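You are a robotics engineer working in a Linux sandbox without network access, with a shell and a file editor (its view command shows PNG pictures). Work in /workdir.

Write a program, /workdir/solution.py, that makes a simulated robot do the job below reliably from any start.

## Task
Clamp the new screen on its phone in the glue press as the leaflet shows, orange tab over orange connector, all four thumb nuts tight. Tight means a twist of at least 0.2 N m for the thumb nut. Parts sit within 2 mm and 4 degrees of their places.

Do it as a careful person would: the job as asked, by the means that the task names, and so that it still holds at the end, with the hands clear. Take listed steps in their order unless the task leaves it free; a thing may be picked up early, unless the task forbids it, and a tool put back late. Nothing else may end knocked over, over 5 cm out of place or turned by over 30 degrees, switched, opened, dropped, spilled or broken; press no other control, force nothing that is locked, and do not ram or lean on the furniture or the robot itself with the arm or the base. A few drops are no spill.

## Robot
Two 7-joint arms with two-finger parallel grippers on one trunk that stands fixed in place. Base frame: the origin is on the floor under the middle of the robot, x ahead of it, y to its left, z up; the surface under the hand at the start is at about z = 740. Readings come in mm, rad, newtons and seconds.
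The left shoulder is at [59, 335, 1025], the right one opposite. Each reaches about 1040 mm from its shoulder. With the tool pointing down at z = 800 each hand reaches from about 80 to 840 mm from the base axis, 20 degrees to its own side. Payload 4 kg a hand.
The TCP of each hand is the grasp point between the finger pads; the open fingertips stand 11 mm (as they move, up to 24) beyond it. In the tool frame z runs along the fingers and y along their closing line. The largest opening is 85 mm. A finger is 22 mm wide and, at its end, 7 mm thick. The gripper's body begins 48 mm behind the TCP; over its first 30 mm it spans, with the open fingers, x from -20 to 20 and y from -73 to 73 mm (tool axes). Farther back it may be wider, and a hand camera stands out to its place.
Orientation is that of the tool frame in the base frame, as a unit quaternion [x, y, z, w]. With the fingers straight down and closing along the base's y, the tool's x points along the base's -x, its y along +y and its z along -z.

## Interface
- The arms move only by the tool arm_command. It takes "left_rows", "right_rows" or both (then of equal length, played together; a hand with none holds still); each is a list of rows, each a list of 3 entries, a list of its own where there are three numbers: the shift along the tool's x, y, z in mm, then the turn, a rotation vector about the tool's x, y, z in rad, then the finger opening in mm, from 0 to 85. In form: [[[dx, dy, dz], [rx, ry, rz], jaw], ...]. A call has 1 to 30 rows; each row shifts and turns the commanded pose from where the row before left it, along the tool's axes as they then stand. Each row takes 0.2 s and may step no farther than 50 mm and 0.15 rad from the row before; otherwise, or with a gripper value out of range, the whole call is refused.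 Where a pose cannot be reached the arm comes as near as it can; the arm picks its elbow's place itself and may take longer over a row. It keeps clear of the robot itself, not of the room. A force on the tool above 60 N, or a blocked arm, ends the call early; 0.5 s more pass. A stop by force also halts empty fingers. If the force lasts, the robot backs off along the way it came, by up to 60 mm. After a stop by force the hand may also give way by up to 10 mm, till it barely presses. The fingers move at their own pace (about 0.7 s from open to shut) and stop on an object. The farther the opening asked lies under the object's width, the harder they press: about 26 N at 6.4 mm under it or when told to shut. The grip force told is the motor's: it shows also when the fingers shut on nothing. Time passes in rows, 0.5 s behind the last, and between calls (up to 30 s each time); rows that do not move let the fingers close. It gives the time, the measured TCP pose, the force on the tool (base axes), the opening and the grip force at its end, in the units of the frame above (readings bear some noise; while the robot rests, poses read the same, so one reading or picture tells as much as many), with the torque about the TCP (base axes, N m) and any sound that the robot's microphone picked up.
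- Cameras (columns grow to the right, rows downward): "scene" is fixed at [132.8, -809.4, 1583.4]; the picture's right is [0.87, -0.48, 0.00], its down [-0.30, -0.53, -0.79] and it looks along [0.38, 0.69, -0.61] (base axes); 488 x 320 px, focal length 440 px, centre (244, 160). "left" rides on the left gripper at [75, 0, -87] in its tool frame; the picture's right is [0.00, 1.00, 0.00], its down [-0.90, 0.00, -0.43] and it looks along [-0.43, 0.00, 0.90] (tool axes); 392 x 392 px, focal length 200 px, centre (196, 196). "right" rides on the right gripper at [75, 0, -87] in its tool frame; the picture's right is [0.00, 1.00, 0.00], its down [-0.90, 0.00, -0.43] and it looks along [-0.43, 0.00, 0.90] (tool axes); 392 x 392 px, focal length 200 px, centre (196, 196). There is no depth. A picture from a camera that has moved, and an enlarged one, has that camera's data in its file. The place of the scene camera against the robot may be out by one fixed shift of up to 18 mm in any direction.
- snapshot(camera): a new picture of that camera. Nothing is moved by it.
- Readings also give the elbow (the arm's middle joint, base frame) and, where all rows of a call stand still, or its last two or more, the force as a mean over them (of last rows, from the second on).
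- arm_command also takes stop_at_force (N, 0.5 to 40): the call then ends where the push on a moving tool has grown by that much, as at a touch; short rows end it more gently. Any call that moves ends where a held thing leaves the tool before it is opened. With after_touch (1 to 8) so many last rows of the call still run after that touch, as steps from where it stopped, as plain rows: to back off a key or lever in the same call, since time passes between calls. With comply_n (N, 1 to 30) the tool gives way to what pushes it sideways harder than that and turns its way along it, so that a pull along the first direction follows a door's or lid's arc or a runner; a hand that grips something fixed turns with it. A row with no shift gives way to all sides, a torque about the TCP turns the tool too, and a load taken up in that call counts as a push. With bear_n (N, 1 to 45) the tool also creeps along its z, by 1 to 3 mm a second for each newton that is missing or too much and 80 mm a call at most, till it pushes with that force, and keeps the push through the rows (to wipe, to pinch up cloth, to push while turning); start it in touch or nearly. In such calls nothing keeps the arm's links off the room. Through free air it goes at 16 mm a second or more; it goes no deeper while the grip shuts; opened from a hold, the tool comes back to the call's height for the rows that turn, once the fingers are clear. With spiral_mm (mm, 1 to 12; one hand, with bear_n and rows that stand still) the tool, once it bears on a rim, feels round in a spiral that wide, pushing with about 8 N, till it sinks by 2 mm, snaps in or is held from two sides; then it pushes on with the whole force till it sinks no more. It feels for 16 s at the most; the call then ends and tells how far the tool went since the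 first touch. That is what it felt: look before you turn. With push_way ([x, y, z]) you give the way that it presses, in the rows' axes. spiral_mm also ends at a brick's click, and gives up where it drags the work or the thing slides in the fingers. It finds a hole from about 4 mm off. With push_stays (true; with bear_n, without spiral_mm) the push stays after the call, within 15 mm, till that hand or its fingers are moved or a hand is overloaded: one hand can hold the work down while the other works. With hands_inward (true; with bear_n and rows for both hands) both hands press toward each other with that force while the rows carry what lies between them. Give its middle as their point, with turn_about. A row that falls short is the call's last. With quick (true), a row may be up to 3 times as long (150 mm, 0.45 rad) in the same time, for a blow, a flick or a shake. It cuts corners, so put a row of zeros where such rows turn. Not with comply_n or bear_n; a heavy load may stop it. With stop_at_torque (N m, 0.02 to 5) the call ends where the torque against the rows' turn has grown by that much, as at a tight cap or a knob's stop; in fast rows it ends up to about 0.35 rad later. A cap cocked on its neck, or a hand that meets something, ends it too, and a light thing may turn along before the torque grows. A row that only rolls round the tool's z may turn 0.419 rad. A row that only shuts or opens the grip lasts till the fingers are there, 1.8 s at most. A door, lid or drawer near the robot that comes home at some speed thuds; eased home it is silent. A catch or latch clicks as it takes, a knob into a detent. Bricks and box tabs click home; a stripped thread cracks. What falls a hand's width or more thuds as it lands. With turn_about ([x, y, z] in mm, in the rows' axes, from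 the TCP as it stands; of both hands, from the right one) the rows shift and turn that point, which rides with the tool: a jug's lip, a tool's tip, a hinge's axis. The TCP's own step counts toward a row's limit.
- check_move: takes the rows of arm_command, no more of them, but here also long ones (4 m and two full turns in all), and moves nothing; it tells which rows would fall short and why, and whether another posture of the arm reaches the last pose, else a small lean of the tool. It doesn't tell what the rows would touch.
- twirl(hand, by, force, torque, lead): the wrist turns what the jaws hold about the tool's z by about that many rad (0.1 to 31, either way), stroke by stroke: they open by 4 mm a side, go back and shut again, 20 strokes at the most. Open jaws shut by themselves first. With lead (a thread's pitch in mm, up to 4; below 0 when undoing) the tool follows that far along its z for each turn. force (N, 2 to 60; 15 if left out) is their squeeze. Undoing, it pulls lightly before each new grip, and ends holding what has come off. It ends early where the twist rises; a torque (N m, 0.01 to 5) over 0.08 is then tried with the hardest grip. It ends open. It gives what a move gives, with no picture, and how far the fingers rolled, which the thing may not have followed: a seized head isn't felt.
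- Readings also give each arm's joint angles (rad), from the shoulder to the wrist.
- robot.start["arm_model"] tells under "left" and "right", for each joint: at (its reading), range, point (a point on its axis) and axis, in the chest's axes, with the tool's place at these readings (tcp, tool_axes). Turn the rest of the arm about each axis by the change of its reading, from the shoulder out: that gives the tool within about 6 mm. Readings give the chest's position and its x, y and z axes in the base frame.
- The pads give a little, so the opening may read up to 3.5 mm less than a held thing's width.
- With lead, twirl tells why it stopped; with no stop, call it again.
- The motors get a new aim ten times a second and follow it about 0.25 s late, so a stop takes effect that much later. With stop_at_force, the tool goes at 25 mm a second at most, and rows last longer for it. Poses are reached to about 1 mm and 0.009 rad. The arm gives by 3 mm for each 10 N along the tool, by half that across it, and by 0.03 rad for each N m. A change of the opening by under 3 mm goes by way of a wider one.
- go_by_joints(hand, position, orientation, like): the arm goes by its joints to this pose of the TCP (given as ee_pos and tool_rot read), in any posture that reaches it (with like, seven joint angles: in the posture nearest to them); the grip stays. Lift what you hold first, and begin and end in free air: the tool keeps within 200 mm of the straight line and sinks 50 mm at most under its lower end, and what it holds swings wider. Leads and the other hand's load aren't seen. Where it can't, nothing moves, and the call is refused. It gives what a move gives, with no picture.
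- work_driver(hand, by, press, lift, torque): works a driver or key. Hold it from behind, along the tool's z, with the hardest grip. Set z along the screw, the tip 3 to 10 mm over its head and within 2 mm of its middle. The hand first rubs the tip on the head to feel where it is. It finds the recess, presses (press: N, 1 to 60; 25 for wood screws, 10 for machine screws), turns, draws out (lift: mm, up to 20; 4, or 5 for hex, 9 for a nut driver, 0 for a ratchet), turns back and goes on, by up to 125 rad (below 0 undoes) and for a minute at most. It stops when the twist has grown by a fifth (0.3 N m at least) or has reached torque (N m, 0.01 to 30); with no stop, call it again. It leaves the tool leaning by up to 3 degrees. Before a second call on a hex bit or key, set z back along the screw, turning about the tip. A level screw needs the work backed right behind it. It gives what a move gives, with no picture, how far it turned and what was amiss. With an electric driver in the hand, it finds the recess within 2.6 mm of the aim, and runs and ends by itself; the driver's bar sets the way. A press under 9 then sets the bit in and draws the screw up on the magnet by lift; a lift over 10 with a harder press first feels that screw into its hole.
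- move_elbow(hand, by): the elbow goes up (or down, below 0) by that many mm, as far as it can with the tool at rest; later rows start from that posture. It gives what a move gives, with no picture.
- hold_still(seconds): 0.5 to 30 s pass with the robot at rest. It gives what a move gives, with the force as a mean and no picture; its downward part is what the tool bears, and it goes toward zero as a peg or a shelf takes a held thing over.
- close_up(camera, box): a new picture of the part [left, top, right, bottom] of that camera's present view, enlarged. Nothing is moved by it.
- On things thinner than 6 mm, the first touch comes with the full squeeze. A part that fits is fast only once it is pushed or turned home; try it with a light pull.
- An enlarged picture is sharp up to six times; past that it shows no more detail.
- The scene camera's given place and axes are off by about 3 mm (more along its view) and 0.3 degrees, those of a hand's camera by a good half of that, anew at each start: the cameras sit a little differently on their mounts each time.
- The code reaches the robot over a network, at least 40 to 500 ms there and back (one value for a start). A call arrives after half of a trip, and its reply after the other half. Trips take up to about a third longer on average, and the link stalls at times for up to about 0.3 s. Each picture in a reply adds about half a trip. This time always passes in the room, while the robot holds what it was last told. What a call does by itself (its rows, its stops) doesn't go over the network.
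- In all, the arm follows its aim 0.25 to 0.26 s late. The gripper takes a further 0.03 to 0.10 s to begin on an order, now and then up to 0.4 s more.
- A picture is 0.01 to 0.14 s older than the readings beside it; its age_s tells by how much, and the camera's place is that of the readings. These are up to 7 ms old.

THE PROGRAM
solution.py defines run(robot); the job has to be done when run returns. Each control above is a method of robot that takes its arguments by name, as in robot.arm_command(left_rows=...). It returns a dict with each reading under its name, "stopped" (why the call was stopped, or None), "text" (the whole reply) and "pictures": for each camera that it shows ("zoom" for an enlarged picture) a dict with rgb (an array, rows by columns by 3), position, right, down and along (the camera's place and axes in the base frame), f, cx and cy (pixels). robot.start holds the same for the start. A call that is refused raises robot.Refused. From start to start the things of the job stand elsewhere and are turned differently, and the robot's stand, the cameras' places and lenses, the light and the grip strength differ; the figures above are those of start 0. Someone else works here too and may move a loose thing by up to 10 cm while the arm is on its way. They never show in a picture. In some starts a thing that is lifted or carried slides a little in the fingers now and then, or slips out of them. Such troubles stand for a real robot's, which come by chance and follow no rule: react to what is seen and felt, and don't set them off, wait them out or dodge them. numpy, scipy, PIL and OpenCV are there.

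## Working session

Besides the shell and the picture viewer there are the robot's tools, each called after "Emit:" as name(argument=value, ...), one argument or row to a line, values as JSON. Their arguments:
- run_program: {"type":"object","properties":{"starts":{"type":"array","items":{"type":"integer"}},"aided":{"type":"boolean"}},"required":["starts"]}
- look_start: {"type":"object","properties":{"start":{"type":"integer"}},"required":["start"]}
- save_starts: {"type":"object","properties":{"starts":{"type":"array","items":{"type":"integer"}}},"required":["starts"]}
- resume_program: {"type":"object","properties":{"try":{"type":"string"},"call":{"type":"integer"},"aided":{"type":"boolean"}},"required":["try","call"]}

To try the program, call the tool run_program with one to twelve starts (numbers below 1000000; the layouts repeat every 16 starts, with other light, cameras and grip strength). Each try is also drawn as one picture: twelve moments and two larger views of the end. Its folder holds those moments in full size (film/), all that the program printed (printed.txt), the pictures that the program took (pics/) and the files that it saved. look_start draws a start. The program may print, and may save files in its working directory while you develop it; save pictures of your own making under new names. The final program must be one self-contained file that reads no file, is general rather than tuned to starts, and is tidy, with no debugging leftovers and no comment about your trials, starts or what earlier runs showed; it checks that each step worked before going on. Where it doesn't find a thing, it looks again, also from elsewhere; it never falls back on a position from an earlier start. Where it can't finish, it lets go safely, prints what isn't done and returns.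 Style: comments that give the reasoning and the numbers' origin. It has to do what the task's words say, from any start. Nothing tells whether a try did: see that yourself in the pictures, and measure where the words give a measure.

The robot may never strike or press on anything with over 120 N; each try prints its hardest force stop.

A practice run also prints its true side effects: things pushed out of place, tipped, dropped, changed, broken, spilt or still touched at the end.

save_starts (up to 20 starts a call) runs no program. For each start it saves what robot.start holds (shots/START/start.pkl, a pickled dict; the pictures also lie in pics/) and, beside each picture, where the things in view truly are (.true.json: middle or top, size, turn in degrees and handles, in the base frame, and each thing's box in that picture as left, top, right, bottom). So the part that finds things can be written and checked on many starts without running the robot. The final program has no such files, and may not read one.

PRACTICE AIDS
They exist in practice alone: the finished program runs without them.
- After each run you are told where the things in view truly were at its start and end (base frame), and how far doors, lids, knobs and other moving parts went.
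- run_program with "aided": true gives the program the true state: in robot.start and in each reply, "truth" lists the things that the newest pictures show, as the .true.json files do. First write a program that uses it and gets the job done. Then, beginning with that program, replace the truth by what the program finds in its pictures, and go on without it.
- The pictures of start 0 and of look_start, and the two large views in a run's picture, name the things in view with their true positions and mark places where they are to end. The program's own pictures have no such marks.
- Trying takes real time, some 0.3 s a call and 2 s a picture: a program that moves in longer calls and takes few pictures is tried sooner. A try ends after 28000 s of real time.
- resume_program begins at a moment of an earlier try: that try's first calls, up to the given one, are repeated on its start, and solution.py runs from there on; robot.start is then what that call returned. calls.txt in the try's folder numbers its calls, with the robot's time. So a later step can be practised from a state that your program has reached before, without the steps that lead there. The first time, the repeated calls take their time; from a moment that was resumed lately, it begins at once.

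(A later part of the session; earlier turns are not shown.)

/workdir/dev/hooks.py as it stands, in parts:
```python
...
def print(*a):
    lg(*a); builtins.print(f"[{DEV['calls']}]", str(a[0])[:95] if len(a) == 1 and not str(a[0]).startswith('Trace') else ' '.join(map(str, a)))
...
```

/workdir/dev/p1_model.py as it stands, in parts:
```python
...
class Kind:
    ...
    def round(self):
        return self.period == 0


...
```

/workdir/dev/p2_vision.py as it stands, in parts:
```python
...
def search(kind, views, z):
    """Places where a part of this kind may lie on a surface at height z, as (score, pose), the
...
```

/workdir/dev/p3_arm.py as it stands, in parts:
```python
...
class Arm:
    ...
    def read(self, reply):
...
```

```bash
cd /workdir; sed -n 401,700p dev/p5_job.py; cat dev/x8.py; cat dev/hooks.py
```

```text
    def look_at_screen(self, arm, screen, goal):
        """How far the screen on the phone lies from its place."""
        arm.jaw = SCREEN.grip + FINGER_ROOM - 2
        above = arm.within_reach(tool_pose(goal[:3, 3] + 36 * UP, yaw_of(goal) + np.pi))
        if apart(arm.pose, above) > 30:
            self.travel(arm, above)
        arm.move(above)
        view = arm.look(Part(SCREEN, goal).corners(screen.astray(goal) + 6))
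        level = level_pose(*screen.pose[:2, 3], goal[2, 3] + 0.5, yaw_of(screen.pose))
        screen.pose, _ = fit(SCREEN, [view], level, (5, 5, 0.1, 1e-3, 1e-3, 0.06), 8)
        if fit(TAB, [view], screen.pose, (1, 1, 0.1, 1e-3, 1e-3, 0.01), 3)[1] < SEEN:
            raise Trouble('the screen is not seen on the phone')
        return screen.astray(goal)

    def seated(self, arm, goal):
        """Feels at all four corners whether an edge of the screen rides on the phone's rim, which
        is 1.3 mm high. A picture can't tell that."""
        top = raised(goal, SCREEN.size[2])
        arm.set_jaw(0)
        for a, b in QUADRANTS:
            height = self.touch(arm, carry(top, (36 * a, 12 * b, 0)), yaw_of(goal) + np.pi)
            arm.rise(5)
            if height > top[2, 3] + 0.7:
                return False
        return True

    def coax_screen(self, arm, goal, astray, depth):
        """Pushes the screen's sides in turn to so far inside their places. The shut fingertips
        are held just higher than a seated screen, so they meet only an edge on the rim."""
        arm.set_jaw(0)
        touching = np.add(np.divide(SCREEN.size[:2], 2), (FINGER_HALF_WIDTH, FINGER_THICKNESS))
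        # The long sides are pushed near their middles, as the studs stand beside their ends.
        pushes = [((x, 0), (0, y)) for y in (1, -1) for x in (20, -20)]
        for start, outward in pushes + [((0, 0), (x, 0)) for x in (1, -1)]:
            spots = [(*(start + outward * (touching + gap)), SCREEN.size[2] + 0.1)
                     for gap in (astray + 2.5, -depth)]
            outside, inside = [fingertip_at(arm, spot, yaw_of(goal) + np.pi)
                               for spot in carry(goal, spots)]
            if not arm.feel(raised(outside, 7)) and not arm.feel(outside, step=2, force=3):
                arm.settle(outside, [(0, 0, 0)], 0.3)
                arm.feel(inside, step=1.5, force=3)
            arm.rise(7)

    def put_pad(self):
        self.put(PAD, self.on_layer(SCREEN, PAD_LEVEL), 0)

    def put_plate(self):
        """A plate that has fallen on the press is taken off first, to see to the pad under it."""
        plate = self.bench.loose_parts(PLATE)[0]
        if plate.pose[2, 3] > self.bench.press.pose[2, 3]:
            self.set_aside(plate)
            self.look_again()
        if not self.bench.layer(PAD):
            self.put_pad()
        self.put(PLATE, self.bench.on_press(PLATE_LEVEL), STUD_HEIGHT - PLATE_LEVEL)

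    def clear_round_press(self, plate):
        """Sets aside the small parts that would be hard to get at once the plate is on."""
        for part in [part for part in self.bench.loose if part.kind.round]:
            if plate.beside(part.pose[:3, 3])[0] < 45:
                spot = self.bench.free_spot(part.kind)
                now, later = [best_plan(self.bench, self.arms, part, spot, obstacles=more)
                              for more in ([], [plate])]
                if now and (later is None or later.cost > now.cost + 1):
                    self.set_aside(part)

    # ---- The nuts ------------------------------------------------------------------------------

    def start_nut(self, stud):
        """Sets a nut on a stud and turns it until it has taken the thread. Returns the nut."""
        goal = self.bench.on_press(STUD_HEIGHT, stud)
        plan = self.take(NUT, goal)
        arm = plan.arm
        self.bring_over(plan, 2)
        for offset in RETRIES:
            # The stud's tip centres the nut, so it is lined up while it is still clear of that.
            self.line_up(plan, 3.5, offset)
            arm.touch_down(self.height_over_goal(plan) + 3)
            self.check_grip(arm, NUT)
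            turn = arm.turning(goal, min(arm.free_turn(goal), 2.5), 0.1)
            arm.bear_down([np.zeros(6)] * 2 + turn)
            if self.holds_fast(arm):
                break
            arm.rise(5 - self.height_over_goal(plan))
            self.measure_hold(plan)
        else:
            raise Trouble('a thumb nut does not take the thread')
        arm.set_jaw(NUT.grip + FINGER_ROOM)
        self.carrying = None
        plan.part.pose = raised(goal, min(self.height_over_goal(plan), 0))
        self.bench.place(plan.part)
        return plan.part

    def holds_fast(self, arm):
        """A nut that is on the thread stays down under a light pull."""
        height = arm.pose[2, 3]
        arm.feel(raised(arm.aim, 12), step=1, force=7 + max(arm.force[2], 0))
        self.check_grip(arm, NUT)
        return arm.pose[2, 3] < height + 2.5

    def turning_grip(self, nut):
        """The arm, lean and range of rolls that give the longest strokes about a nut's axis."""
        choices = []
        for arm, lean in product(self.arms, (0, WORKING_LEAN)):
            height = tip_reach(NUT.grip) * np.cos(lean) + FINGER_HALF_WIDTH * np.sin(lean)
            hold = tool_pose((0, 0, height), 0, (0, lean, 0))
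            rolls = [roll for roll in np.linspace(LEAST_ROLL + 0.01, MOST_ROLL - 0.01, 53)
                     if awkwardness(arm, rolled(arm, nut.pose, hold, roll) @ hold) < 1]
            if rolls:
                merit = np.ptp(rolls) + 0.05 * (arm is self.active) - 0.1 * lean
                choices.append((merit, arm, hold, max(rolls), np.ptp(rolls)))
        if not choices:
            raise Trouble('a stud is out of reach')
        return max(choices, key=lambda choice: choice[0])[1:]

    def work_nut(self, nut, stroke, longest, total):
        """Turns a nut in strokes of at most the longest angle, until stroke(arm, sweep) says that
        it is done or the total angle is used up. Tells which."""
        arm, hold, first, sweep = self.turning_grip(nut)
        if sweep > longest:
            first, sweep = first - (sweep - longest) / 2, longest
        self.use(arm)
        arm.jaw = NUT.grip + FINGER_ROOM
        self.travel(arm, rolled(arm, nut.pose, hold, first) @ hold)
        if arm.feel(rolled(arm, nut.pose, hold, first) @ hold):
            raise Trouble('the fingers do not get round a thumb nut')
        lowest = self.bench.on_press(NUT_LEVEL)[2, 3]
        for _ in range(int(total / sweep) + 1):
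            if first - arm.roll > 0.1:
                arm.play(arm.turning(nut.pose, arm.roll - first, ROW_ROLL))
            arm.settle(rolled(arm, nut.pose, hold, first) @ hold, [(0, 0, 0)], 0.5)
            done = stroke(arm, sweep)
            sunk = PITCH * (first - arm.roll) / (2 * np.pi)
            nut.pose = raised(nut.pose, max(-sunk, lowest - nut.pose[2, 3]))
            arm.set_jaw(NUT.grip + FINGER_ROOM)
            if done:
                return True
        return False

    def grip_nut(self, arm, nut, opening):
        arm.set_jaw(opening)
        if not arm.grips(NUT):
            self.bench.placed.remove(nut)
            raise Trouble('a thumb nut is no longer on its stud')

    def run_down(self, nut):
        """Spins a nut down until it is snug, and looks whether it has got to its buffer."""
        def stroke(arm, sweep):
            self.grip_nut(arm, nut, NUT.grip - 6)
            return arm.play(arm.turning(nut.pose, sweep, ROW_ROLL), stop_at_torque=SNUG)

        seat = raised(nut.pose, self.bench.on_press(NUT_LEVEL)[2, 3] - nut.pose[2, 3])
        for _ in range(4):
            # The thread above a buffer is some 7 turns long.
            if not self.work_nut(nut, stroke, 2 * np.pi, total=9 * 2 * np.pi):
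                raise Trouble('a thumb nut turns without getting snug')
            self.active.rise(NUT.size[2] + 6)
            view = self.active.look(nut.corners(8))
            pose, share = fit(NUT, [view], nut.pose, (0.3, 0.3, 4, 1e-3, 1e-3, 0), 3)
            if share > SEEN and pose[2, 3] < seat[2, 3] + 2.5:
                nut.pose = seat
                return
        raise Trouble('a thumb nut does not get down to its buffer')

    def tighten(self, nut):
        """Turns a snug nut on in small steps, reading the torque at rest after each. It grows by
        about 0.04 N m a step."""
        def stroke(arm, sweep):
            self.grip_nut(arm, nut, 0)  # the hardest grip
            readings = []
            for row in arm.turning(nut.pose, sweep, 0.07):
                arm.play([row])
                readings.append(arm.torque[2])
                if len(readings) >= 3:
                    twists.append(np.mean(readings[-3:]))
                    if twists[-1] >= TIGHT and min(readings[-2:]) > ENOUGH:
                        return True
            return False

        twists = [0.0]
        # Weak fingers may slip short of TIGHT; then ENOUGH has to have been read again and again.
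        if not self.work_nut(nut, stroke, 1.5, total=4) and sorted(twists)[-6] < ENOUGH:
            self.run_down(nut)
            raise Trouble('a thumb nut is not tight')

    # ---- The whole -----------------------------------------------------------------------------

    def on_layer(self, kind, level):
        """The place for a layer, aimed at the one below it as that was seen to lie."""
        below, press = self.bench.layer(kind).pose, self.bench.press.pose
        turn = np.pi * (below[:2, 0] @ press[:2, 0] < 0)  # the mould may lie either way round
        return level_pose(*below[:2, 3], press[2, 3] + level, yaw_of(below) + turn)

    def steps(self):
        """The leaflet's steps, as (what is done, how)."""
        on_press = self.bench.on_press
        yield 'look the bench over', self.get_bearings
        yield 'put the mould into the press', lambda: self.put(MOULD, on_press(0), GUIDE_HEIGHT)
        yield 'put the phone into the mould', lambda: self.put(
            PHONE, self.on_layer(MOULD, PHONE_LEVEL), MOULD.size[2] - MOULD_FLOOR)
        yield 'lay the screen on the phone', self.put_screen
        yield 'lay the pad on the screen', self.put_pad
        yield 'make room round the press', lambda: self.clear_round_press(
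            Part(PLATE, on_press(PLATE_LEVEL)))
        yield 'put the plate on the studs', self.put_plate
        # The studs farthest from the right arm come first, while there is a choice of parts.
        studs = sorted(STUDS, key=lambda stud: (-stud[1], stud[0]))
        for stud in studs:
            yield 'put the buffers on the studs', lambda stud=stud: self.put(
                BUFFER, on_press(BUFFER_LEVEL, stud), STUD_HEIGHT - BUFFER_LEVEL)
        for stud in studs:
            yield 'set the nuts on the studs', lambda stud=stud: self.nut_on(stud)
        # Crosswise and in rounds, so that the plate presses evenly. The last round makes sure
        # that no nut has been eased by the tightening of the others.
        for name, action in (('run the nuts down', self.run_down), ('tighten the nuts', self.tighten),
                             ('check the nuts', self.tighten)):
            for stud in STUDS:
                yield name, lambda action=action, stud=stud: action(self.nut_on(stud))

    def nut_on(self, stud):
        """The nut on a stud; if there is none, one is set on first."""
        for part in self.bench.placed:
            if part.kind is NUT and apart(part.pose, self.bench.on_press(0, stud)) < 5:
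                return part
        return self.start_nut(stud)

    def free_hand(self):
        """Sets down on the bench what the hand still holds, and opens it."""
        arm, plan, self.carrying = self.active, self.carrying, None
        if plan and arm.width > arm.jaw + 3:
            spot = self.bench.free_spot(plan.part.kind)
            tool = rolled(arm, spot, plan.hold, np.pi) @ plan.hold
            self.travel(arm, tool)
            arm.feel(raised(tool, -5), step=3, force=4)
        if arm:
            arm.set_jaw(arm.width + FINGER_ROOM - 2)

    def attempt(self, name, step):
        """Does a step, looking the bench over anew after each mishap. Tells whether it is done."""
        for failures in range(10):
            try:
                if failures:
                    self.free_hand()
                    if self.bench.room is not None and (self.bench.loose or self.bench.missing()):
                        self.look_again()
                step()
                return True
            except (Trouble, self.robot.Refused) as trouble:
                print(f'{name}: {trouble}')
        return False

    def withdraw(self):
        self.free_hand()
        for arm in self.arms:
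            self.park(arm)


def run(robot):
    job = Job(robot)
    steps = list(job.steps())
    while steps and job.attempt(*steps[0]):
        steps.pop(0)
    try:
        job.withdraw()
    except (Trouble, robot.Refused) as trouble:
        print(f'The hands may not be clear: {trouble}')
    if steps:
        print('Not done: ' + '; '.join(dict.fromkeys(name for name, _ in steps)))
    else:
        print('The screen is clamped on its phone, with all four thumb nuts tight.')

# ---- experiment: parts are let fall on their way (uniformly along it, in motion), to exercise the recovery
X6 = dict(rng=None, seen={})
_bring = Job.bring_over
def bring_over(self, plan, entry):
    arm, kind = plan.arm, plan.part.kind
    if X6['rng'] is None: X6['rng'] = np.random.default_rng(int(abs(self.bench.press.pose[0, 3]) * 1000))
    rng = X6['rng']; key = DEV['step']
    first = key not in X6['seen']; X6['seen'][key] = 1
    if not first or rng.random() > X8P.get(kind.name, 0): return _bring(self, plan, entry)
    goal = plan.goal @ plan.hold; height = self.bench.top + plan.hold[2, 3] + 14
    arm.rise(max(height - arm.pose[2, 3], 1))
    goal = raised(goal, max(height - goal[2, 3], 0))
    if not kind.round:   # at rest, 15 to 80 mm short of the goal
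        rows = arm.way_to(goal, 10); d = apart(arm.pose, goal); short = rng.uniform(15, 80)
        k = int(len(rows) * max(1 - short / d, 0)); t = arm.aim
        for c in rows[:k]: t = nudged(t, c)
        arm.move(t); arm.set_jaw(kind.grip + 8); where = f'{apart(arm.pose, goal):.0f} short'
    else:
        rows = arm.way_to(goal, ROW_SHIFT)
        if arm.rows_clear_of_wall(rows) < len(rows): arm.raise_elbow(); rows = arm.way_to(goal, ROW_SHIFT)
        k = rng.integers(max(len(rows) - 2, 1)); arm.play(rows[:max(k - 8, 0)]); part = rows[max(k - 8, 0):k + 3]; k -= max(k - 8, 0)
        rep = self.robot.arm_command(**{arm.name + '_rows': [[c[:3].tolist(), c[3:].tolist(), arm.jaw if i < k else kind.grip + 6] for i, c in enumerate(part)]})
        arm.read(rep); arm.aim = arm.pose; arm.jaw = kind.grip + 6; where = f'near {arm.pose[:2, 3].round()}'
    self.carrying = None
    raise Trouble(f'DROP {where}')
Job.bring_over = bring_over
_again = Job.look_again
def look_again(self):
    _again(self)
    for p in self.bench.loose:
        if tilt_of(p.pose) > 0.05 or p.kind is ON_ITS_SIDE or p.pose[2, 3] > 760: print(f'  {p.kind.name} {(p.pose[:3,3]-self.bench.press.pose[:3,3]).round()} yaw {np.degrees(yaw_of(p.pose)):.0f} tilt {np.degrees(p.pose[2,:2]).round()}')
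Job.look_again = look_again
_attempt = Job.attempt
def attempt(self, name, step):
    n = [0]
    def counted():
        n[0] += 1
        if n[0] > 5: raise KeyError('given up')
        return step()
    return _attempt(self, name, counted)
Job.attempt = attempt
X8P = {'mould': 0.6, 'phone': 0.6, 'screen': 0.5, 'pressure pad': 0.7, 'press plate': 0.7, 'rubber buffer': 0.4, 'thumb nut': 0.6}

# ================= development hooks (never in the final file) =================
import pickle, time as _time, traceback, os, base64
np.set_printoptions(precision=2, suppress=True, linewidth=200)
DEV = dict(calls=0, t=0.0, step='', log=[], t0=_time.time())
import builtins
_LOG = open('log.txt', 'w')
def lg(*a): builtins.print(*a, file=_LOG, flush=True)
def print(*a):
    lg(*a); builtins.print(f"[{DEV['calls']}]", str(a[0])[:95] if len(a) == 1 and not str(a[0]).startswith('Trace') else ' '.join(map(str, a)))
def _sh(p): return f'{p[:3,3]} yaw {np.degrees(yaw_of(p)):.2f} tilt {np.degrees(p[:2,2])}'
class _Robot:
    def __init__(s, r): s.r = r; s.start = r.start; s.Refused = r.Refused
    def __getattr__(s, n):
        f = getattr(s.r, n)
        def g(**k):
            DEV['calls'] += 1
            rep = f(**k)
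            if 'time_s' in rep: DEV['t'] = rep['time_s']
            if n not in ('close_up', 'snapshot'):
                h = k.get('hand') or ('left' if 'left_rows' in k else 'right')
                o = {a: b for a, b in k.items() if not a.endswith('rows')}
                rows = k.get(h + '_rows', [])
                st = rep['stopped']
                if VERBOSE or (st and 'as much as was asked' not in st) or n != 'arm_command':
                    lg(f"    #{DEV['calls']} t{DEV['t']:.1f} {n[:6]} {h[0]} n{len(rows)} {o} p{np.array(rep[h+'_ee_pos'])} w{rep[h+'_grip_width']} g{rep[h+'_grip_force']} F{np.array(rep[h+'_contact_force'])} T{np.array(rep[h+'_wrist_torque'])} el{np.round(rep[h+'_elbow'])} q7 {rep[h+'_joint angles'][6]}", (st or '')[:110], {a: b for a, b in rep.items() if not a.startswith(('left', 'right', 'chest', 'time_s', 'text', 'stopped', 'pictures', 'truth'))} or '')
            return rep
        return g
_follow = Arm.follow_aim
def follow_aim(self, changes, cut):
    a = self.aim
    for c in changes: a = nudged(a, c)
    if VERBOSE > 1: lg('        err', self.pose[:3, 3] - a[:3, 3], change_between(a, self.pose)[3:] * 1e3)
    _follow(self, changes, cut)
Arm.follow_aim = follow_aim
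_close_up = Arm.close_up
def close_up(self, box):
    v = _close_up(self, box); v.n = DEV['calls']; v.hand = self.name
    return v
Arm.close_up = close_up
_fit = fit
def fit(kind, views, guess, spread, reach=7.0):
    pose, share = _fit(kind, views, guess, spread, reach)
    if VERBOSE or share < 0.7: lg(f"   fit {kind.name} v{[v.n for v in views]} {_sh(pose)} share {share:.2f} moved {change_between(guess,pose)[:3]}")
    DEV['log'].append(dict(step=DEV['step'], kind=kind.name, views=[v.n for v in views], guess=guess, spread=spread, reach=reach, pose=pose, share=share))
    for v in views:
        if not getattr(v, 'saved', False):
            v.saved = True
            DEV.setdefault('views', {})[v.n] = dict(rgb=np.round(v.rgb * v.camera.level).astype(np.uint8), level=v.camera.level, focus=v.focus, centre=v.centre, stated=v.stated_tool, hidden=np.packbits(v.hidden), opening=v.opening, hand=v.hand)
    return pose, share
_best_plan = best_plan
def best_plan(bench, arms, part, goal, start=None, obstacles=()):
    p = _best_plan(bench, arms, part, goal, start, obstacles)
    if (VERBOSE or p is None) and start is None: lg('   plan', part.kind.name, part.pose[:2,3], p and f'{p.arm.name} cost {p.cost:.2f} lean {np.degrees(np.linalg.norm(lean_of(p.hold))):.0f} hold {p.hold[:3,3]} rolls {p.arm.roll_at(part.pose@p.hold):.2f} {p.arm.roll_at(p.goal@p.hold):.2f}')
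    return p
_touch = Job.touch
def touch(self, arm, spot, heading):
    h = _touch(self, arm, spot, heading); lg('   touched', round(h - spot[2], 2)); return h
Job.touch = touch
_KINDS = {k.name: k for k in (PRESS, BOARD, ON_ITS_SIDE, *NEEDED)}
def _state(job):
    b = job.bench; pk = lambda p: p and (p.kind.name, p.pose)
    d = {k: v for k, v in vars(job).items() if k not in ('robot', 'arms', 'left', 'right', 'bench', 'active', 'carrying')}
    return dict(job=d, table=b.table, press=pk(b.press), board=pk(b.board), loose=[pk(p) for p in b.loose], placed=[pk(p) for p in b.placed],
                room=None if b.room is None else np.clip(b.room, -100, 100)[::2, ::2].astype(np.int8), bare=None if b.bare is None else np.clip(b.bare, -100, 120)[::2, ::2].astype(np.int8),
                active=job.active and job.active.name, arms=[dict(jaw=a.jaw, cam=dict(vars(a.camera)), lens={k: (v[:, :1, :1] if k == 'rgb' else v) for k, v in a.lens.items()}) for a in job.arms], calls=DEV['calls'])
def _restore(job, s):
    b = job.bench; up = lambda p: p and Part(_KINDS[p[0]], p[1])
    vars(job).update(s['job']); b.table = s['table']; b.press = up(s['press']); b.board = up(s['board']); b.loose = [up(p) for p in s['loose']]; b.placed = [up(p) for p in s['placed']]
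    big = lambda m: None if m is None else np.kron(m, np.ones((2, 2)))
    b.room, b.bare = big(s['room']), big(s['bare'])
    job.active = s['active'] and getattr(job, s['active'])
    for a, d in zip(job.arms, s['arms']): a.jaw = d['jaw']; vars(a.camera).update(d['cam'])
    DEV['calls'] = s['calls']
_steps = Job.steps
STATES = {}
def _dump(job):
    pickle.dump(dict(log=DEV['log'], views=DEV.get('views', {}), states=STATES, cams={a.name: dict(vars(a.camera)) for a in job.arms}), open('log.pkl', 'wb'))
def steps(self):
    DEV['job'] = self
    if RESUME: _restore(self, RESUME[1])
    for i, (name, step) in enumerate(_steps(self)):
        if RESUME and i < RESUME[0]: continue
        if i > UNTIL: return
        def wrapped_step(i=i, name=name, step=step):
            DEV['step'] = f'{i} {name}'; STATES.setdefault(i, _state(self))
            lg(f"== {i} {name} call {DEV['calls']} t {DEV['t']:.0f} real {_time.time()-DEV['t0']:.0f} cpu {_time.process_time():.0f}")
            try:
                r = step()
            except Trouble as e:
                lg('  TROUBLE', e, 'call', DEV['calls']); raise
            STATES[i + 1] = _state(self)
            if i == 0:
                lg('  table', round(self.bench.table, 2), 'mounts', [change_between(NOMINAL_MOUNT, a.camera.mount) * [1, 1, 1, 1e3, 1e3, 1e3] for a in self.arms], 'wall', self.left.wall)
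                for p in self.bench.parts: lg('  ', p.kind.name, _sh(p.pose))
            elif self.bench.placed and i < 15: lg('   ->', self.bench.placed[-1].kind.name, change_between(self.bench.press.pose, self.bench.placed[-1].pose)[:3], _sh(self.bench.placed[-1].pose))
            return r
        yield name, wrapped_step
Job.steps = steps
_run = run
def run(robot):
    if RESUME and 'left' not in robot.start.get('pictures', {}):
        robot.start['pictures'] = {n: dict(d['lens'], rgb=np.zeros((392, 392, 3))) for n, d in zip(('left', 'right'), RESUME[1]['arms'])}
    try:
        _run(_Robot(robot))
    except Exception:
        print(traceback.format_exc()[-(1500 if 'given up' not in traceback.format_exc() else 22):])
    finally:
        print(f"END call {DEV['calls']} t {DEV['t']:.0f} real {_time.time()-DEV['t0']:.0f}")
        if 'job' in DEV: _dump(DEV['job'])
```

```bash
cd /workdir; ls runs | tr '\n' ' ' | cut -c1-2500; echo; ls runs/026_start85; for d in runs/026_*; do echo "== $d"; cat $d/printed.txt | cut -c1-110 | head -40; done | head -190
```

```text
002_start0 003_start5 004_start0 005_start0 006_start0 007_start0 008_start0 009_start0 010_start0 011_start0 012_start0 013_start0 014_start1 014_start13 014_start3 014_start5 015_start3 016_start16 016_start18 016_start20 016_start21 016_start22 016_start23 016_start24 016_start25 016_start26 016_start29 016_start30 016_start31 017_start32 017_start33 017_start35 017_start36 017_start37 017_start38 017_start39 017_start40 017_start43 017_start44 017_start45 017_start46 018_start47 018_start49 018_start50 018_start52 018_start53 018_start54 018_start55 018_start57 018_start58 018_start61 019_start64 019_start65 019_start66 019_start67 019_start68 019_start69 019_start70 019_start71 019_start72 019_start73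 025_start1000 025_start1003 025_start1077 025_start65 026_start74 026_start75 026_start76 026_start77 026_start78 026_start79 026_start80 026_start81 026_start82 026_start83 026_start84 026_start85 

calls.txt
film
film.png
log.pkl
log.txt
pics
printed.txt
solution.py
== runs/026_start74
[126] put the phone into the mould: DROP 30 short
[234] put the plate on the studs: DROP 78 short
[252]   buffer on its side [-186. -312.  -12.] yaw 51 tilt [0. 0.]
[252]   buffer on its side [-197. -271.  -12.] yaw 27 tilt [ 0. -0.]
[252]   press plate [  20. -114.    9.] yaw 79 tilt [16.  3.]
[264] put the plate on the studs: the press plate has met something on its way down
[285]   pressure pad [-1. -0. 17.] yaw 90 tilt [-1.  3.]
[341] put the buffers on the studs: the rubber buffer has been moved
[365] put the buffers on the studs: DROP near [651.  58.]
[377]   buffer on its side [-196. -271.  -12.] yaw 39 tilt [0. 0.]
[377]   buffer on its side [-37. -72.   0.] yaw 64 tilt [ 0. -0.]
[449] put the buffers on the studs: the rubber buffer cannot be gripped where it lies
[461] put the buffers on the studs: no rubber buffer is found
[472]   buffer on its side [-37. -72.  -0.] yaw 49 tilt [ 0. -0.]
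[474] put the buffers on the studs: the rubber buffer cannot be gripped where it lies
[485] put the buffers on the studs: no rubber buffer is found
[496] put the buffers on the studs: no rubber buffer is found
[507]   buffer on its side [-38. -72.  -0.] yaw 46 tilt [0. 0.]
[507] 
KeyError: 'given up'

[507] END call 507 t 946 real 2411
== runs/026_start75
[40] put the mould into the press: DROP 67 short
[59]   buffer on its side [115. -48. -12.] yaw 141 tilt [0. 0.]
[59]   mould [-1. 75.  4.] yaw 93 tilt [-11.   0.]
[71] put the mould into the press: the left arm was stopped in row 2 (left hand): the held thing lef
[138] put the phone into the mould: DROP 46 short
[157]   phone [-12.  46.   9.] yaw -88 tilt [-3. -2.]
[165] put the phone into the mould: the left arm was stopped in row 1 (left hand): the held thing lef
[185]   phone [-12.  52.   9.] yaw -88 tilt [ 0. -0.]
[281] lay the pad on the screen: DROP 75 short
[300]   pressure pad [-95. -71.  -6.] yaw 116 tilt [  0. -15.]
[336] put the plate on the studs: DROP 79 short
[354]   pressure pad [-2. 10. 12.] yaw 90 tilt [-17.   1.]
[354]   press plate [   8. -105.   10.] yaw 79 tilt [19.  0.]
[399]   buffer on its side [116. -49. -12.] yaw 141 tilt [ 0. -0.]
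[399]   pressure pad [-1.  0. 15.] yaw 89 tilt [0. 0.]
[509] put the buffers on the studs: the right arm was stopped in row 8 (right hand): the held thing l
[560] put the buffers on the studs: DROP near [579.   5.]
[578] put the buffers on the studs: a finger has met something beside the rubber buffer
[622] set the nuts on the studs: DROP near [554. 128.]
[674] set the nuts on the studs: DROP near [ 694. -122.]
[727] set the nuts on the studs: DROP near [644. -63.]
[773] set the nuts on the studs: DROP near [649. -23.]
[785] set the nuts on the studs: no thumb nut is found
[798] set the nuts on the studs: the thumb nut is no longer where it was
[809] set the nuts on the studs: no thumb nut is found
[820] set the nuts on the studs: no thumb nut is found
[831] 
KeyError: 'given up'

[831] END call 831 t 1744 real 3365
== runs/026_start76
[38] put the mould into the press: DROP 18 short
[92] put the phone into the mould: DROP 39 short
[111]   phone [-9. 36.  8.] yaw -88 tilt [-3. -1.]
[147] lay the screen on the phone: DROP 69 short
[166]   buffer on its side [-167.  -72.  -12.] yaw 43 tilt [0. 0.]
[166]   screen [ 1. 75.  7.] yaw -90 tilt [20. -0.]
[238] lay the pad on the screen: DROP 28 short
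[256]   pressure pad [  9. -26.  15.] yaw 91 tilt [0. 0.]
[297] put the plate on the studs: DROP 81 short
[315]   pressure pad [-1.  4. 13.] yaw 91 tilt [-6.  2.]
[315]   press plate [  13. -114.    7.] yaw 91 tilt [16. -0.]
[328] put the plate on the studs: the press plate has met something on its way down
[350]   pressure pad [-0.  1. 15.] yaw 90 tilt [0. 0.]
[515] set the nuts on the studs: DROP near [720. 147.]
[566] set the nuts on the studs: DROP near [682. -19.]
[578]   thumb nut [-31. -29.  -9.] yaw -90 tilt [ 3. -2.]
[685] set the nuts on the studs: a thumb nut does not take the thread
[802] set the nuts on the studs: a thumb nut does not take the thread
[916] set the nuts on the studs: a thumb nut does not take the thread
[1045] set the nuts on the studs: a thumb nut does not take the thread
[1061]   thumb nut [-45. -19.  33.] yaw -90 tilt [-0.  0.]
[1061] 
KeyError: 'given up'

[1061] END call 1061 t 2222 real 4282
== runs/026_start77
[46] put the mould into the press: DROP 90 short
[65]   mould [23. 76.  2.] yaw 56 tilt [-9. -6.]
[128] lay the screen on the phone: the left arm was stopped in row 6 (left hand): the held thing left
[147]   screen [-60. 150.  -5.] yaw -98 tilt [-8. -0.]
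[207] lay the pad on the screen: DROP 58 short
[225]   buffer on its side [   8. -318.  -12.] yaw 63 tilt [ 0. -0.]
[225] lay the pad on the screen: no pressure pad is found
[244] lay the pad on the screen: no pressure pad is found
[262] lay the pad on the screen: no pressure pad is found
[280]   buffer on its side [   9. -318.  -12.] yaw 45 tilt [0. 0.]
[280] lay the pad on the screen: no pressure pad is found
[298] 
KeyError: 'given up'

[298] END call 298 t 689 real 2306
== runs/026_start78
[42] put the mould into the press: DROP 78 short
[61]   mould [23. 71. 25.] yaw 96 tilt [-20. -30.]
[106] put the phone into the mould: DROP 28 short
[125]   buffer on its side [-192.   14.  -12.] yaw 44 tilt [0. 0.]
[125]   phone [-3. 27.  8.] yaw -90 tilt [-3. -1.]
[125] put the phone into the mould: the phone cannot be gripped where it lies
[143]   phone [-3. 27.  8.] yaw -90 tilt [-2. -1.]
[187] lay the screen on the phone: DROP 30 short
[206]   screen [-2. 30. 14.] yaw -90 tilt [-0.  0.]
[221] lay the screen on the phone: the screen is not in the fingers
[240]   buffer on its side [-192.   14.  -12.] yaw 50 tilt [ 0. -0.]
[240]   screen [ 0. 30. 14.] yaw -90 tilt [-0. -0.]
[254] lay the screen on the phone: the screen is not in the fingers
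[273]   screen [ 1. 30. 14.] yaw -90 tilt [-0. -0.]
[282] lay the screen on the phone: the screen is not in the fingers
[301]   screen [ 1. 29. 14.] yaw -90 tilt [-0. -0.]
[315] lay the screen on the phone: the screen is not in the fingers
[334]   screen [ 0. 30. 14.] yaw -90 tilt [-0.  0.]
[334] 
KeyError: 'given up'

[334] END call 334 t 917 real 2567
== runs/026_start79
[37] put the mould into the press: the left arm was stopped in row 2 (left hand): the held thing lef
[62] put the mould into the press: the mould is not in the fingers
[120] put the phone into the mould: DROP 76 short
[139]   phone [-6. 89.  3.] yaw -93 tilt [14.  1.]
[231] lay the pad on the screen: the pressure pad is not in the fingers
[250]   pressure pad [ 8.  2. 15.] yaw 88 tilt [0. 0.]
[361] put the buffers on the studs: DROP near [723.  54.]
[373]   buffer on its side [ -9. -73.  -0.] yaw -5 tilt [0. 0.]
[376] put the buffers on the studs: the buffer on its side cannot be gripped where it lies
[387]   buffer on its side [ -9. -73.  -0.] yaw -5 tilt [ 0. -0.]
[390] put the buffers on the studs: the buffer on its side cannot be gripped where it lies
[401]   buffer on its side [ -9. -77.  -0.] yaw 0 tilt [0. 0.]
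[404] put the buffers on the studs: the buffer on its side cannot be gripped where it lies
[415]   buffer on its side [ -9. -73.  -0.] yaw -3 tilt [0. 0.]
[418] put the buffers on the studs: the buffer on its side cannot be gripped where it lies
[429]   buffer on its side [ -9. -73.  -0.] yaw -3 tilt [ 0. -0.]
[429] 
KeyError: 'given up'

[429] END call 429 t 860 real 2013
== runs/026_start80
[41] put the mould into the press: DROP 47 short
[60]   rubber buffer [-129.  -98.  -10.] yaw -89 tilt [  7. -10.]
[60]   mould [33. 40. 29.] yaw 85 tilt [  2. -50.]
[60] put the mould into the press: the mould cannot be gripped where it lies
[78]   buffer on its side [-134.  -43.  -12.] yaw 96 tilt [0. 0.]
[78]   mould [33. 40. 29.] yaw 85 tilt [  3. -50.]
[78] put the mould into the press: the mould cannot be gripped where it lies
[96]   rubber buffer [ -83. -111.  -11.] yaw -90 tilt [22.  1.]
[96]   rubber buffer [-129.  -99.  -10.] yaw -89 tilt [19. -7.]
[96]   mould [33. 40. 29.] yaw 85 tilt [  3. -50.]
[96] put the mould into the press: the mould cannot be gripped where it lies
[114]   buffer on its side [-128.  -97.  -12.] yaw 47 tilt [ 0. -0.]
[114]   mould [33. 40. 29.] yaw 85 tilt [  3. -50.]
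[114] put the mould into the press: the mould cannot be gripped where it lies
[132]   buffer on its side [ -83. -108.  -12.] yaw 90 tilt [-0.  0.]
[132]   buffer on its side [-134.  -44.  -12.] yaw 115 tilt [ 0. -0.]
[132]   mould [33. 40. 29.] yaw 85 tilt [  3. -50.]
[132] 
KeyError: 'given up'

[132] END call 132 t 484 real 1815
== runs/026_start81
[42] put the mould into the press: DROP 57 short
[61]   mould [21. 43. 21.] yaw 99 tilt [ -1. -38.]
[61] put the mould into the press: the mould cannot be gripped where it lies
[79]   mould [21. 43. 21.] yaw 99 tilt [ -0. -38.]
[79] put the mould into the press: the mould cannot be gripped where it lies
[97]   mould [21. 43. 20.] yaw 99 tilt [  0. -38.]
[97] put the mould into the press: the mould cannot be gripped where it lies
[115]   mould [21. 43. 21.] yaw 99 tilt [ -0. -38.]
[115] put the mould into the press: the mould cannot be gripped where it lies
[133]   buffer on its side [ 223. -519.  -12.] yaw 1 tilt [-0.  0.]
[133]   mould [21. 43. 20.] yaw 99 tilt [  0. -38.]
[133] 
KeyError: 'given up'

[133] END call 133 t 455 real 2158
== runs/026_start82
[39] put the mould into the press: DROP 85 short
[58]   thumb nut [-171. -203.  -10.] yaw -90 tilt [-2.  3.]
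[58]   mould [-94.   6.   0.] yaw 129 tilt [-7. -8.]
[150] put the mould into the press: the mould does not go into its place
[244] put the mould into the press: the mould does not go into its place
[388] put the mould into the press: the mould does not go into its place
[498] put the mould into the press: the mould is not seen in its place
[517] 
KeyError: 'given up'

[517] END call 517 t 942 real 2136
```

View /workdir/start0/pics/000_scene.png

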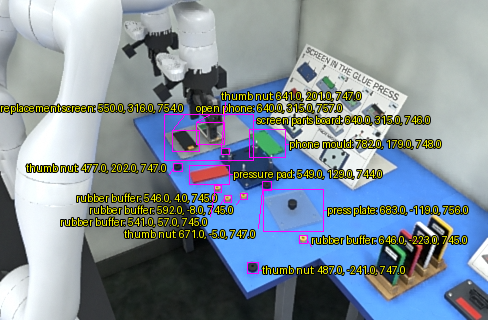

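```bash
cd /workdir; for d in runs/026_start8[345]; do echo "== $d"; cat $d/printed.txt | cut -c1-110 | grep -v "^$" | head -24; done; echo; for d in runs/019_*; do echo "== $d"; grep -i "buffer\|nut\|END" $d/printed.txt | cut -c1-100 | head -14; done
```

```text
== runs/026_start83
[36] put the mould into the press: the left arm was stopped in row 2 (left hand): the held thing lef
[55]   mould [ 73. 338.  -7.] yaw 3 tilt [-1. -7.]
[91] put the phone into the mould: DROP 30 short
[110]   buffer on its side [-188. -316.  -12.] yaw 42 tilt [0. 0.]
[110]   buffer on its side [ 72.  89. -12.] yaw 24 tilt [ 0. -0.]
[110]   phone [-5. 28.  8.] yaw -92 tilt [-2. -1.]
[144] lay the screen on the phone: DROP 70 short
[163]   screen [-7. 83.  6.] yaw -95 tilt [18.  2.]
[242] put the plate on the studs: DROP 48 short
[260]   rubber buffer [ -26. -169.   -6.] yaw -90 tilt [ 9. -2.]
[260]   buffer on its side [ 72.  90. -12.] yaw 96 tilt [-0. -0.]
[260]   pressure pad [-0. -1. 17.] yaw 90 tilt [1. 1.]
[260]   press plate [  10. -104.   11.] yaw 67 tilt [14.  6.]
[303]   buffer on its side [ 72.  89. -12.] yaw 23 tilt [ 0. -0.]
[303]   buffer on its side [-188. -317.  -12.] yaw 40 tilt [0. 0.]
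[303]   pressure pad [-0. -0. 15.] yaw 90 tilt [0. 0.]
[365] put the buffers on the studs: DROP near [601.  46.]
[495] set the nuts on the studs: DROP near [649.  18.]
[538] set the nuts on the studs: DROP near [579. 144.]
[550]   thumb nut [ 19. -63.  27.] yaw -90 tilt [2. 0.]
[589] The screen is clamped on its phone, with all four thumb nuts tight.
[589] END call 589 t 1256 real 2694
== runs/026_start84
[63] put the phone into the mould: DROP 39 short
[82]   buffer on its side [ 78. -12. -12.] yaw -13 tilt [-0. -0.]
[82]   phone [-4. 41.  7.] yaw -88 tilt [-4. -1.]
[94] put the phone into the mould: the phone has met something on its way down
[117]   rubber buffer [-177. -267.   -8.] yaw -89 tilt [  9. -12.]
[117]   rubber buffer [  94. -227.   -3.] yaw -90 tilt [ 1. 18.]
[154] lay the screen on the phone: DROP 45 short
[173]   buffer on its side [ 79. -12. -12.] yaw 148 tilt [ 0. -0.]
[173]   buffer on its side [  97. -228.  -12.] yaw -6 tilt [-0. -0.]
[173]   screen [-1. 45. 14.] yaw -90 tilt [-0.  0.]
[187] lay the screen on the phone: the screen is not in the fingers
[206]   buffer on its side [-176. -266.  -12.] yaw 11 tilt [-0.  0.]
[206]   screen [-7. 45. 14.] yaw -86 tilt [-0. -0.]
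[215] lay the screen on the phone: the screen is not in the fingers
[234]   rubber buffer [  92. -227.    2.] yaw -90 tilt [ 2. 20.]
[234]   buffer on its side [-175. -266.  -12.] yaw 33 tilt [ 0. -0.]
[234]   screen [-11.  45.  14.] yaw -87 tilt [-0. -0.]
[246] lay the screen on the phone: the screen is not in the fingers
[265]   buffer on its side [-176. -266.  -12.] yaw 13 tilt [0. 0.]
[265]   screen [-11.  45.  14.] yaw -87 tilt [-0.  0.]
[273] lay the screen on the phone: the screen is not in the fingers
[292]   buffer on its side [-176. -266.  -12.] yaw 11 tilt [-0.  0.]
[292]   screen [-1. 47. 14.] yaw -85 tilt [-0.  0.]
[292] 
== runs/026_start85
[108] lay the screen on the phone: DROP 71 short
[128]   screen [-5. 86.  5.] yaw -98 tilt [17.  2.]
[198] lay the pad on the screen: DROP 56 short
[217]   buffer on its side [-118.   75.  -12.] yaw 142 tilt [0. 0.]
[217]   pressure pad [-74. -16.  -3.] yaw 82 tilt [  3. -17.]
[244] make room round the press: the rubber buffer is not in the fingers
[263]   pressure pad [-2.  1. 17.] yaw 90 tilt [-0.  3.]
[274] put the plate on the studs: DROP 3 short
[293]   pressure pad [-3. -0. 15.] yaw 90 tilt [0. 0.]
[350] put the buffers on the studs: DROP near [767.  94.]
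[363]   buffer on its side [ 25.  94. -12.] yaw 91 tilt [0. 0.]
[369] put the buffers on the studs: the buffer on its side does not give way
[381]   buffer on its side [ 25.  98. -12.] yaw 91 tilt [-0. -0.]
[387] put the buffers on the studs: the buffer on its side does not give way
[399]   buffer on its side [ 24. 100. -12.] yaw 91 tilt [ 0. -0.]
[405] put the buffers on the studs: the buffer on its side does not give way
[417]   buffer on its side [ 23. 101. -12.] yaw 94 tilt [ 0. -0.]
[423] put the buffers on the studs: the buffer on its side does not give way
[435]   buffer on its side [ 21. 102. -12.] yaw 96 tilt [ 0. -0.]
[435] 
KeyError: 'given up'
[435] END call 435 t 926 real 2467

== runs/019_start64
[319] put the buffers on the studs: DROP near [653.  36.]
[380] put the buffers on the studs: no rubber buffer is found
[392] put the buffers on the studs: no rubber buffer is found
[403] put the buffers on the studs: no rubber buffer is found
[414] put the buffers on the studs: no rubber buffer is found
[425] put the buffers on the studs: no rubber buffer is found
[436] put the buffers on the studs: no rubber buffer is found
[447] put the buffers on the studs: no rubber buffer is found
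[458] put the buffers on the studs: no rubber buffer is found
[469] put the buffers on the studs: no rubber buffer is found
[480] put the buffers on the studs: no rubber buffer is found
[482] Not done: put the buffers on the studs; set the nuts on the studs
[482] END call 482 t 852 real 1369
== runs/019_start65
[341] Not done: put the plate on the studs; put the buffers on the studs; set the nuts on the studs
[341] END call 341 t 662 real 825
== runs/019_start66
[422] put the buffers on the studs: DROP over goal
[493] put the buffers on the studs: the rubber buffer has been moved
[530] put the buffers on the studs: the rubber buffer cannot be gripped where it lies
[548] put the buffers on the studs: a finger has met something beside the rubber buffer
[560] put the buffers on the studs: the rubber buffer cannot be gripped where it lies
[571] put the buffers on the studs: the rubber buffer cannot be gripped where it lies
[588] put the buffers on the studs: a finger has met something beside the rubber buffer
[600] put the buffers on the studs: the rubber buffer cannot be gripped where it lies
[670] set the nuts on the studs: DROP near [720.  56.]
[758] The screen is clamped on its phone, with all four thumb nuts tight.
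[758] END call 758 t 1656 real 2170
== runs/019_start67
[286] put the buffers on the studs: DROP near [659. 108.]
[371] put the buffers on the studs: no rubber buffer is found
[383] put the buffers on the studs: no rubber buffer is found
[394] put the buffers on the studs: no rubber buffer is found
[405] put the buffers on the studs: no rubber buffer is found
[416] put the buffers on the studs: no rubber buffer is found
[427] put the buffers on the studs: no rubber buffer is found
[438] put the buffers on the studs: no rubber buffer is found
[449] put the buffers on the studs: no rubber buffer is found
[460] put the buffers on the studs: no rubber buffer is found
[471] put the buffers on the studs: no rubber buffer is found
[473] Not done: put the buffers on the studs; set the nuts on the studs
[473] END call 473 t 973 real 1246
== runs/019_start68
[298] END call 298 t 655 real 1141
== runs/019_start69
[460] put the buffers on the studs: DROP near [680.  93.]
[497] put the buffers on the studs: no rubber buffer is found
[512] put the buffers on the studs: the rubber buffer is no longer where it was
[526] put the buffers on the studs: the rubber buffer is no longer where it was
[537] put the buffers on the studs: no rubber buffer is found
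[550] put the buffers on the studs: the rubber buffer is no longer where it was
[562] put the buffers on the studs: no rubber buffer is found
[573] put the buffers on the studs: no rubber buffer is found
[587] put the buffers on the studs: the rubber buffer is no longer where it was
[601] put the buffers on the studs: the rubber buffer is no longer where it was
[612] put the buffers on the studs: no rubber buffer is found
[614] Not done: put the buffers on the studs; set the nuts on the studs
[614] END call 614 t 1016 real 1385
== runs/019_start70
[317] put the buffers on the studs: DROP near [599.  -8.]
[329] put the buffers on the studs: no rubber buffer is found
[340] put the buffers on the studs: no rubber buffer is found
[354] put the buffers on the studs: the rubber buffer is no longer where it was
[365] put the buffers on the studs: no rubber buffer is found
[376] put the buffers on the studs: no rubber buffer is found
[390] put the buffers on the studs: the rubber buffer is no longer where it was
[401] put the buffers on the studs: no rubber buffer is found
[412] put the buffers on the studs: no rubber buffer is found
[426] put the buffers on the studs: the rubber buffer is no longer where it was
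[429] Not done: put the buffers on the studs; set the nuts on the studs
[429] END call 429 t 712 real 1096
== runs/019_start71
[339] put the buffers on the studs: DROP near [646.  26.]
[432] set the nuts on the studs: DROP near [723.  56.]
[477] set the nuts on the studs: DROP over goal
[535] set the nuts on the studs: DROP over goal
[590] The screen is clamped on its phone, with all four thumb nuts tight.
[590] END call 590 t 1145 real 1375
== runs/019_start72
[332] Not done: put the plate on the studs; put the buffers on the studs; set the nuts on the studs
[332] END call 332 t 812 real 1402
== runs/019_start73
[317] put the buffers on the studs: DROP near [660.  30.]
[365] put the buffers on the studs: DROP over goal
[380] put the buffers on the studs: the rubber buffer is no longer where it was
[415] put the buffers on the studs: no rubber buffer is found
[427] put the buffers on the studs: no rubber buffer is found
[438] put the buffers on the studs: no rubber buffer is found
[449] put the buffers on the studs: no rubber buffer is found
[460] put the buffers on the studs: no rubber buffer is found
[474] put the buffers on the studs: the rubber buffer is no longer where it was
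[485] put the buffers on the studs: no rubber buffer is found
[496] put the buffers on the studs: no rubber buffer is found
[510] put the buffers on the studs: the rubber buffer is no longer where it was
[524] put the buffers on the studs: the rubber buffer is no longer where it was
[526] Not done: put the buffers on the studs; set the nuts on the studs
```

```bash
cd /workdir; cat > dev/an7.py <<'E'
import re,glob,pickle,numpy as np
for d in sorted(glob.glob('/workdir/runs/01[4-9]_*')+glob.glob('/workdir/runs/026_*')):
    try: L=open(d+'/log.txt').read().splitlines()
    except: continue
    press=None
    for i,l in enumerate(L):
        m=re.match(r'\s+press \[\s*([\d.]+)\s+([-\d.]+)',l)
        if m: press=np.array([float(m[1]),float(m[2])])
        if l.startswith('== '): step=l[3:28]
        if re.match(r'\s+#\d+',l) and 'held thing' in l:
            p=np.array(re.search(r' p\[([^\]]*)\]',l)[1].split(),float)
            n=re.search(r' n(\d+) ',l)[1]; r=re.search(r'row (\d+)',l)[1]
            print(d[-11:],step,'rel',(p[:2]-press).round(),'z',p[2],'row',r,'of',n)
        elif 'TROUBLE' in l and 'DROP' not in l and ('not in the fing' in l or 'slipped' in l): print(d[-11:],step,l[:70])
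E
python3 dev/an7.py
```

```text
017_start35 2 put the phone into the  rel [-16.  53.] z 839.6 row 7 of 7
017_start35 3 lay the screen on the p rel [-2.  2.] z 796.6 row 3 of 3
017_start35 3 lay the screen on the p   TROUBLE the screen is not in the fingers call 158
017_start37 13 set the nuts on the st rel [-109. -137.] z 856.0 row 7 of 11
017_start45 1 put the mould into the  rel [14. 43.] z 834.8 row 9 of 9
018_start49 1 put the mould into the    TROUBLE the mould is not in the fingers call 68
018_start49 6 put the plate on the st rel [  55. -164.] z 850.7 row 2 of 2
018_start52 1 put the mould into the  rel [ 54. 317.] z 837.4 row 2 of 2
018_start55 3 lay the screen on the p rel [-111.  253.] z 776.4 row 1 of 1
018_start55 3 lay the screen on the p   TROUBLE the screen is not in the fingers call 114
019_start66 3 lay the screen on the p   TROUBLE the screen is not in the fingers call 147
019_start66 3 lay the screen on the p   TROUBLE the screen is not in the fingers call 182
019_start66 3 lay the screen on the p   TROUBLE the screen is not in the fingers call 204
019_start66 3 lay the screen on the p   TROUBLE the screen is not in the fingers call 233
019_start66 3 lay the screen on the p   TROUBLE the screen is not in the fingers call 255
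019_start66 3 lay the screen on the p   TROUBLE the screen is not in the fingers call 281
019_start72 1 put the mould into the  rel [ 93. 248.] z 835.9 row 3 of 10
019_start72 1 put the mould into the  rel [ 74. 201.] z 836.2 row 4 of 10
019_start73 3 lay the screen on the p rel [ 1. 67.] z 834.3 row 5 of 5
026_start75 1 put the mould into the  rel [-2.  0.] z 835.2 row 2 of 2
026_start75 2 put the phone into the  rel [-12.  66.] z 838.2 row 1 of 2
026_start75 9 put the buffers on the  rel [-69. -60.] z 853.2 row 8 of 9
026_start77 3 lay the screen on the p rel [-34. 132.] z 836.2 row 6 of 6
026_start78 3 lay the screen on the p   TROUBLE the screen is not in the fingers call 221
026_start78 3 lay the screen on the p   TROUBLE the screen is not in the fingers call 254
026_start78 3 lay the screen on the p   TROUBLE the screen is not in the fingers call 282
026_start78 3 lay the screen on the p   TROUBLE the screen is not in the fingers call 315
026_start79 1 put the mould into the  rel [ 91. 261.] z 832.4 row 2 of 2
026_start79 1 put the mould into the    TROUBLE the mould is not in the fingers call 62
026_start79 4 lay the pad on the scre   TROUBLE the pressure pad is not in the fingers call 231
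026_start83 1 put the mould into the  rel [ 74. 341.] z 836.5 row 2 of 2
026_start84 3 lay the screen on the p rel [-0. 65.] z 790.6 row 1 of 1
026_start84 3 lay the screen on the p   TROUBLE the screen is not in the fingers call 187
026_start84 3 lay the screen on the p   TROUBLE the screen is not in the fingers call 215
026_start84 3 lay the screen on the p   TROUBLE the screen is not in the fingers call 246
026_start84 3 lay the screen on the p rel [-10.  66.] z 790.4 row 1 of 1
026_start84 3 lay the screen on the p   TROUBLE the screen is not in the fingers call 273
026_start85 5 make room round the pre   TROUBLE the rubber buffer is not in the fingers call 244
```

```bash
cd /workdir; cp -r dev dev_bak7; cat dev/ed.py; cat dev/off.py | head -70
```

```text
def edit(p, *pairs):
    p='/workdir/dev/'+p+'.py'; s=open(p).read()
    for a,b in zip(pairs[::2],pairs[1::2]):
        assert s.count(a)==1,(p,s.count(a),a[:80])
        s=s.replace(a,b)
    open(p,'w').write(s)
def between(p,start,end,new):
    p='/workdir/dev/'+p+'.py'; s=open(p).read()
    assert s.count(start)==1,(p,s.count(start),start)
    i=s.index(start); j=s.index(end,i+1) if end else len(s)
    open(p,'w').write(s[:i]+new+s[j:])
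# offline access to a run's views and states
import sys,pickle,time,glob; sys.path.insert(0,'/workdir'); sys.path.insert(0,'/workdir/dev')
exec(''.join(open(f'/workdir/dev/{p}.py').read() for p in('p1_model','p2_vision','p3_arm','p4_plan','p5_job')))
from PIL import Image
from mont import mont
np.set_printoptions(precision=2,suppress=True,linewidth=170)
KINDS={k.name:k for k in (PRESS,BOARD,ON_ITS_SIDE,*NEEDED)}
def show(p): return f'{p[:3,3]} yaw {np.degrees(yaw_of(p)):.2f} tilt {np.degrees(p[:2,2])}'
class Run:
    def __init__(s,name):
        s.dir=glob.glob(f'/workdir/runs/{name}*')[0]; s.d=pickle.load(open(s.dir+'/log.pkl','rb')); s.log=s.d['log']; s.states=s.d['states']
        s.cams={}
        for h,c in s.d['cams'].items():
            s.cams[h]=Camera.__new__(Camera); vars(s.cams[h]).update(c)
    def view(s,n):
        d=s.d['views'][n]; v=View.__new__(View); v.camera=s.cams[d['hand']]; v.opening=d['opening']; v.rgb=d['rgb'].astype(np.float32)/np.float32(d['level'])
        v.focus=d['focus']; v.centre=d['centre']; v.stated_tool=d['stated']; v.n=n
        v.hidden=np.unpackbits(d['hidden'])[:v.rgb.shape[0]*v.rgb.shape[1]].reshape(v.rgb.shape[:2]); return v
    def bench(s,i):
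        st=s.states[i]; b=Bench(); up=lambda p:p and Part(KINDS[p[0]],p[1])
        b.table=st['table']; b.press=up(st['press']); b.board=up(st['board']); b.loose=[up(p) for p in st['loose']]; b.placed=[up(p) for p in st['placed']]
        big=lambda m:None if m is None else np.kron(m,np.ones((2,2)))
        b.room,b.bare=big(st['room']),big(st['bare']); return b
    def last_fit(s,n): return [l for l in s.log if l['views'][-1]==n][-1]
def overlay(view,kind=None,pose=None,k=1,gamma=.8):
    im=(255*np.clip(view.rgb*view.camera.level/255,0,1)**gamma).astype(np.uint8)
    im[view.hidden>0]=(im[view.hidden>0]*.8+[40,0,40]).astype(np.uint8)
    im=cv2.resize(im,None,fx=k,fy=k,interpolation=cv2.INTER_CUBIC)
    for e in (kind.edges if kind else []):
        s=sight(e,view,pose,.9)
        for u,m in zip(s.pixels,s.misses(pose)): cv2.circle(im,tuple(int(x) for x in np.round((u+.5)*k-.5)),1,(0,255,0) if abs(m)<.25 else (255,0,0),-1)
    cv2.putText(im,str(view.n),(4,14),0,.5,(255,255,0),1)
    return Image.fromarray(im)
def sheet(run,ns,cols=3,k=1,out='/workdir/pics/m1.png'):
    ims=[]
    for n in ns:
        l=run.last_fit(n); ims.append(overlay(run.view(n),KINDS[l['kind']],l['pose'],k))
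    mont(ims,out,cols,1)
if __name__=='__main__' and len(sys.argv)>3 and sys.argv[1]=='sheet':
    sheet(Run(sys.argv[2]),[int(a) for a in sys.argv[5:]],int(sys.argv[3]),float(sys.argv[4]))
```

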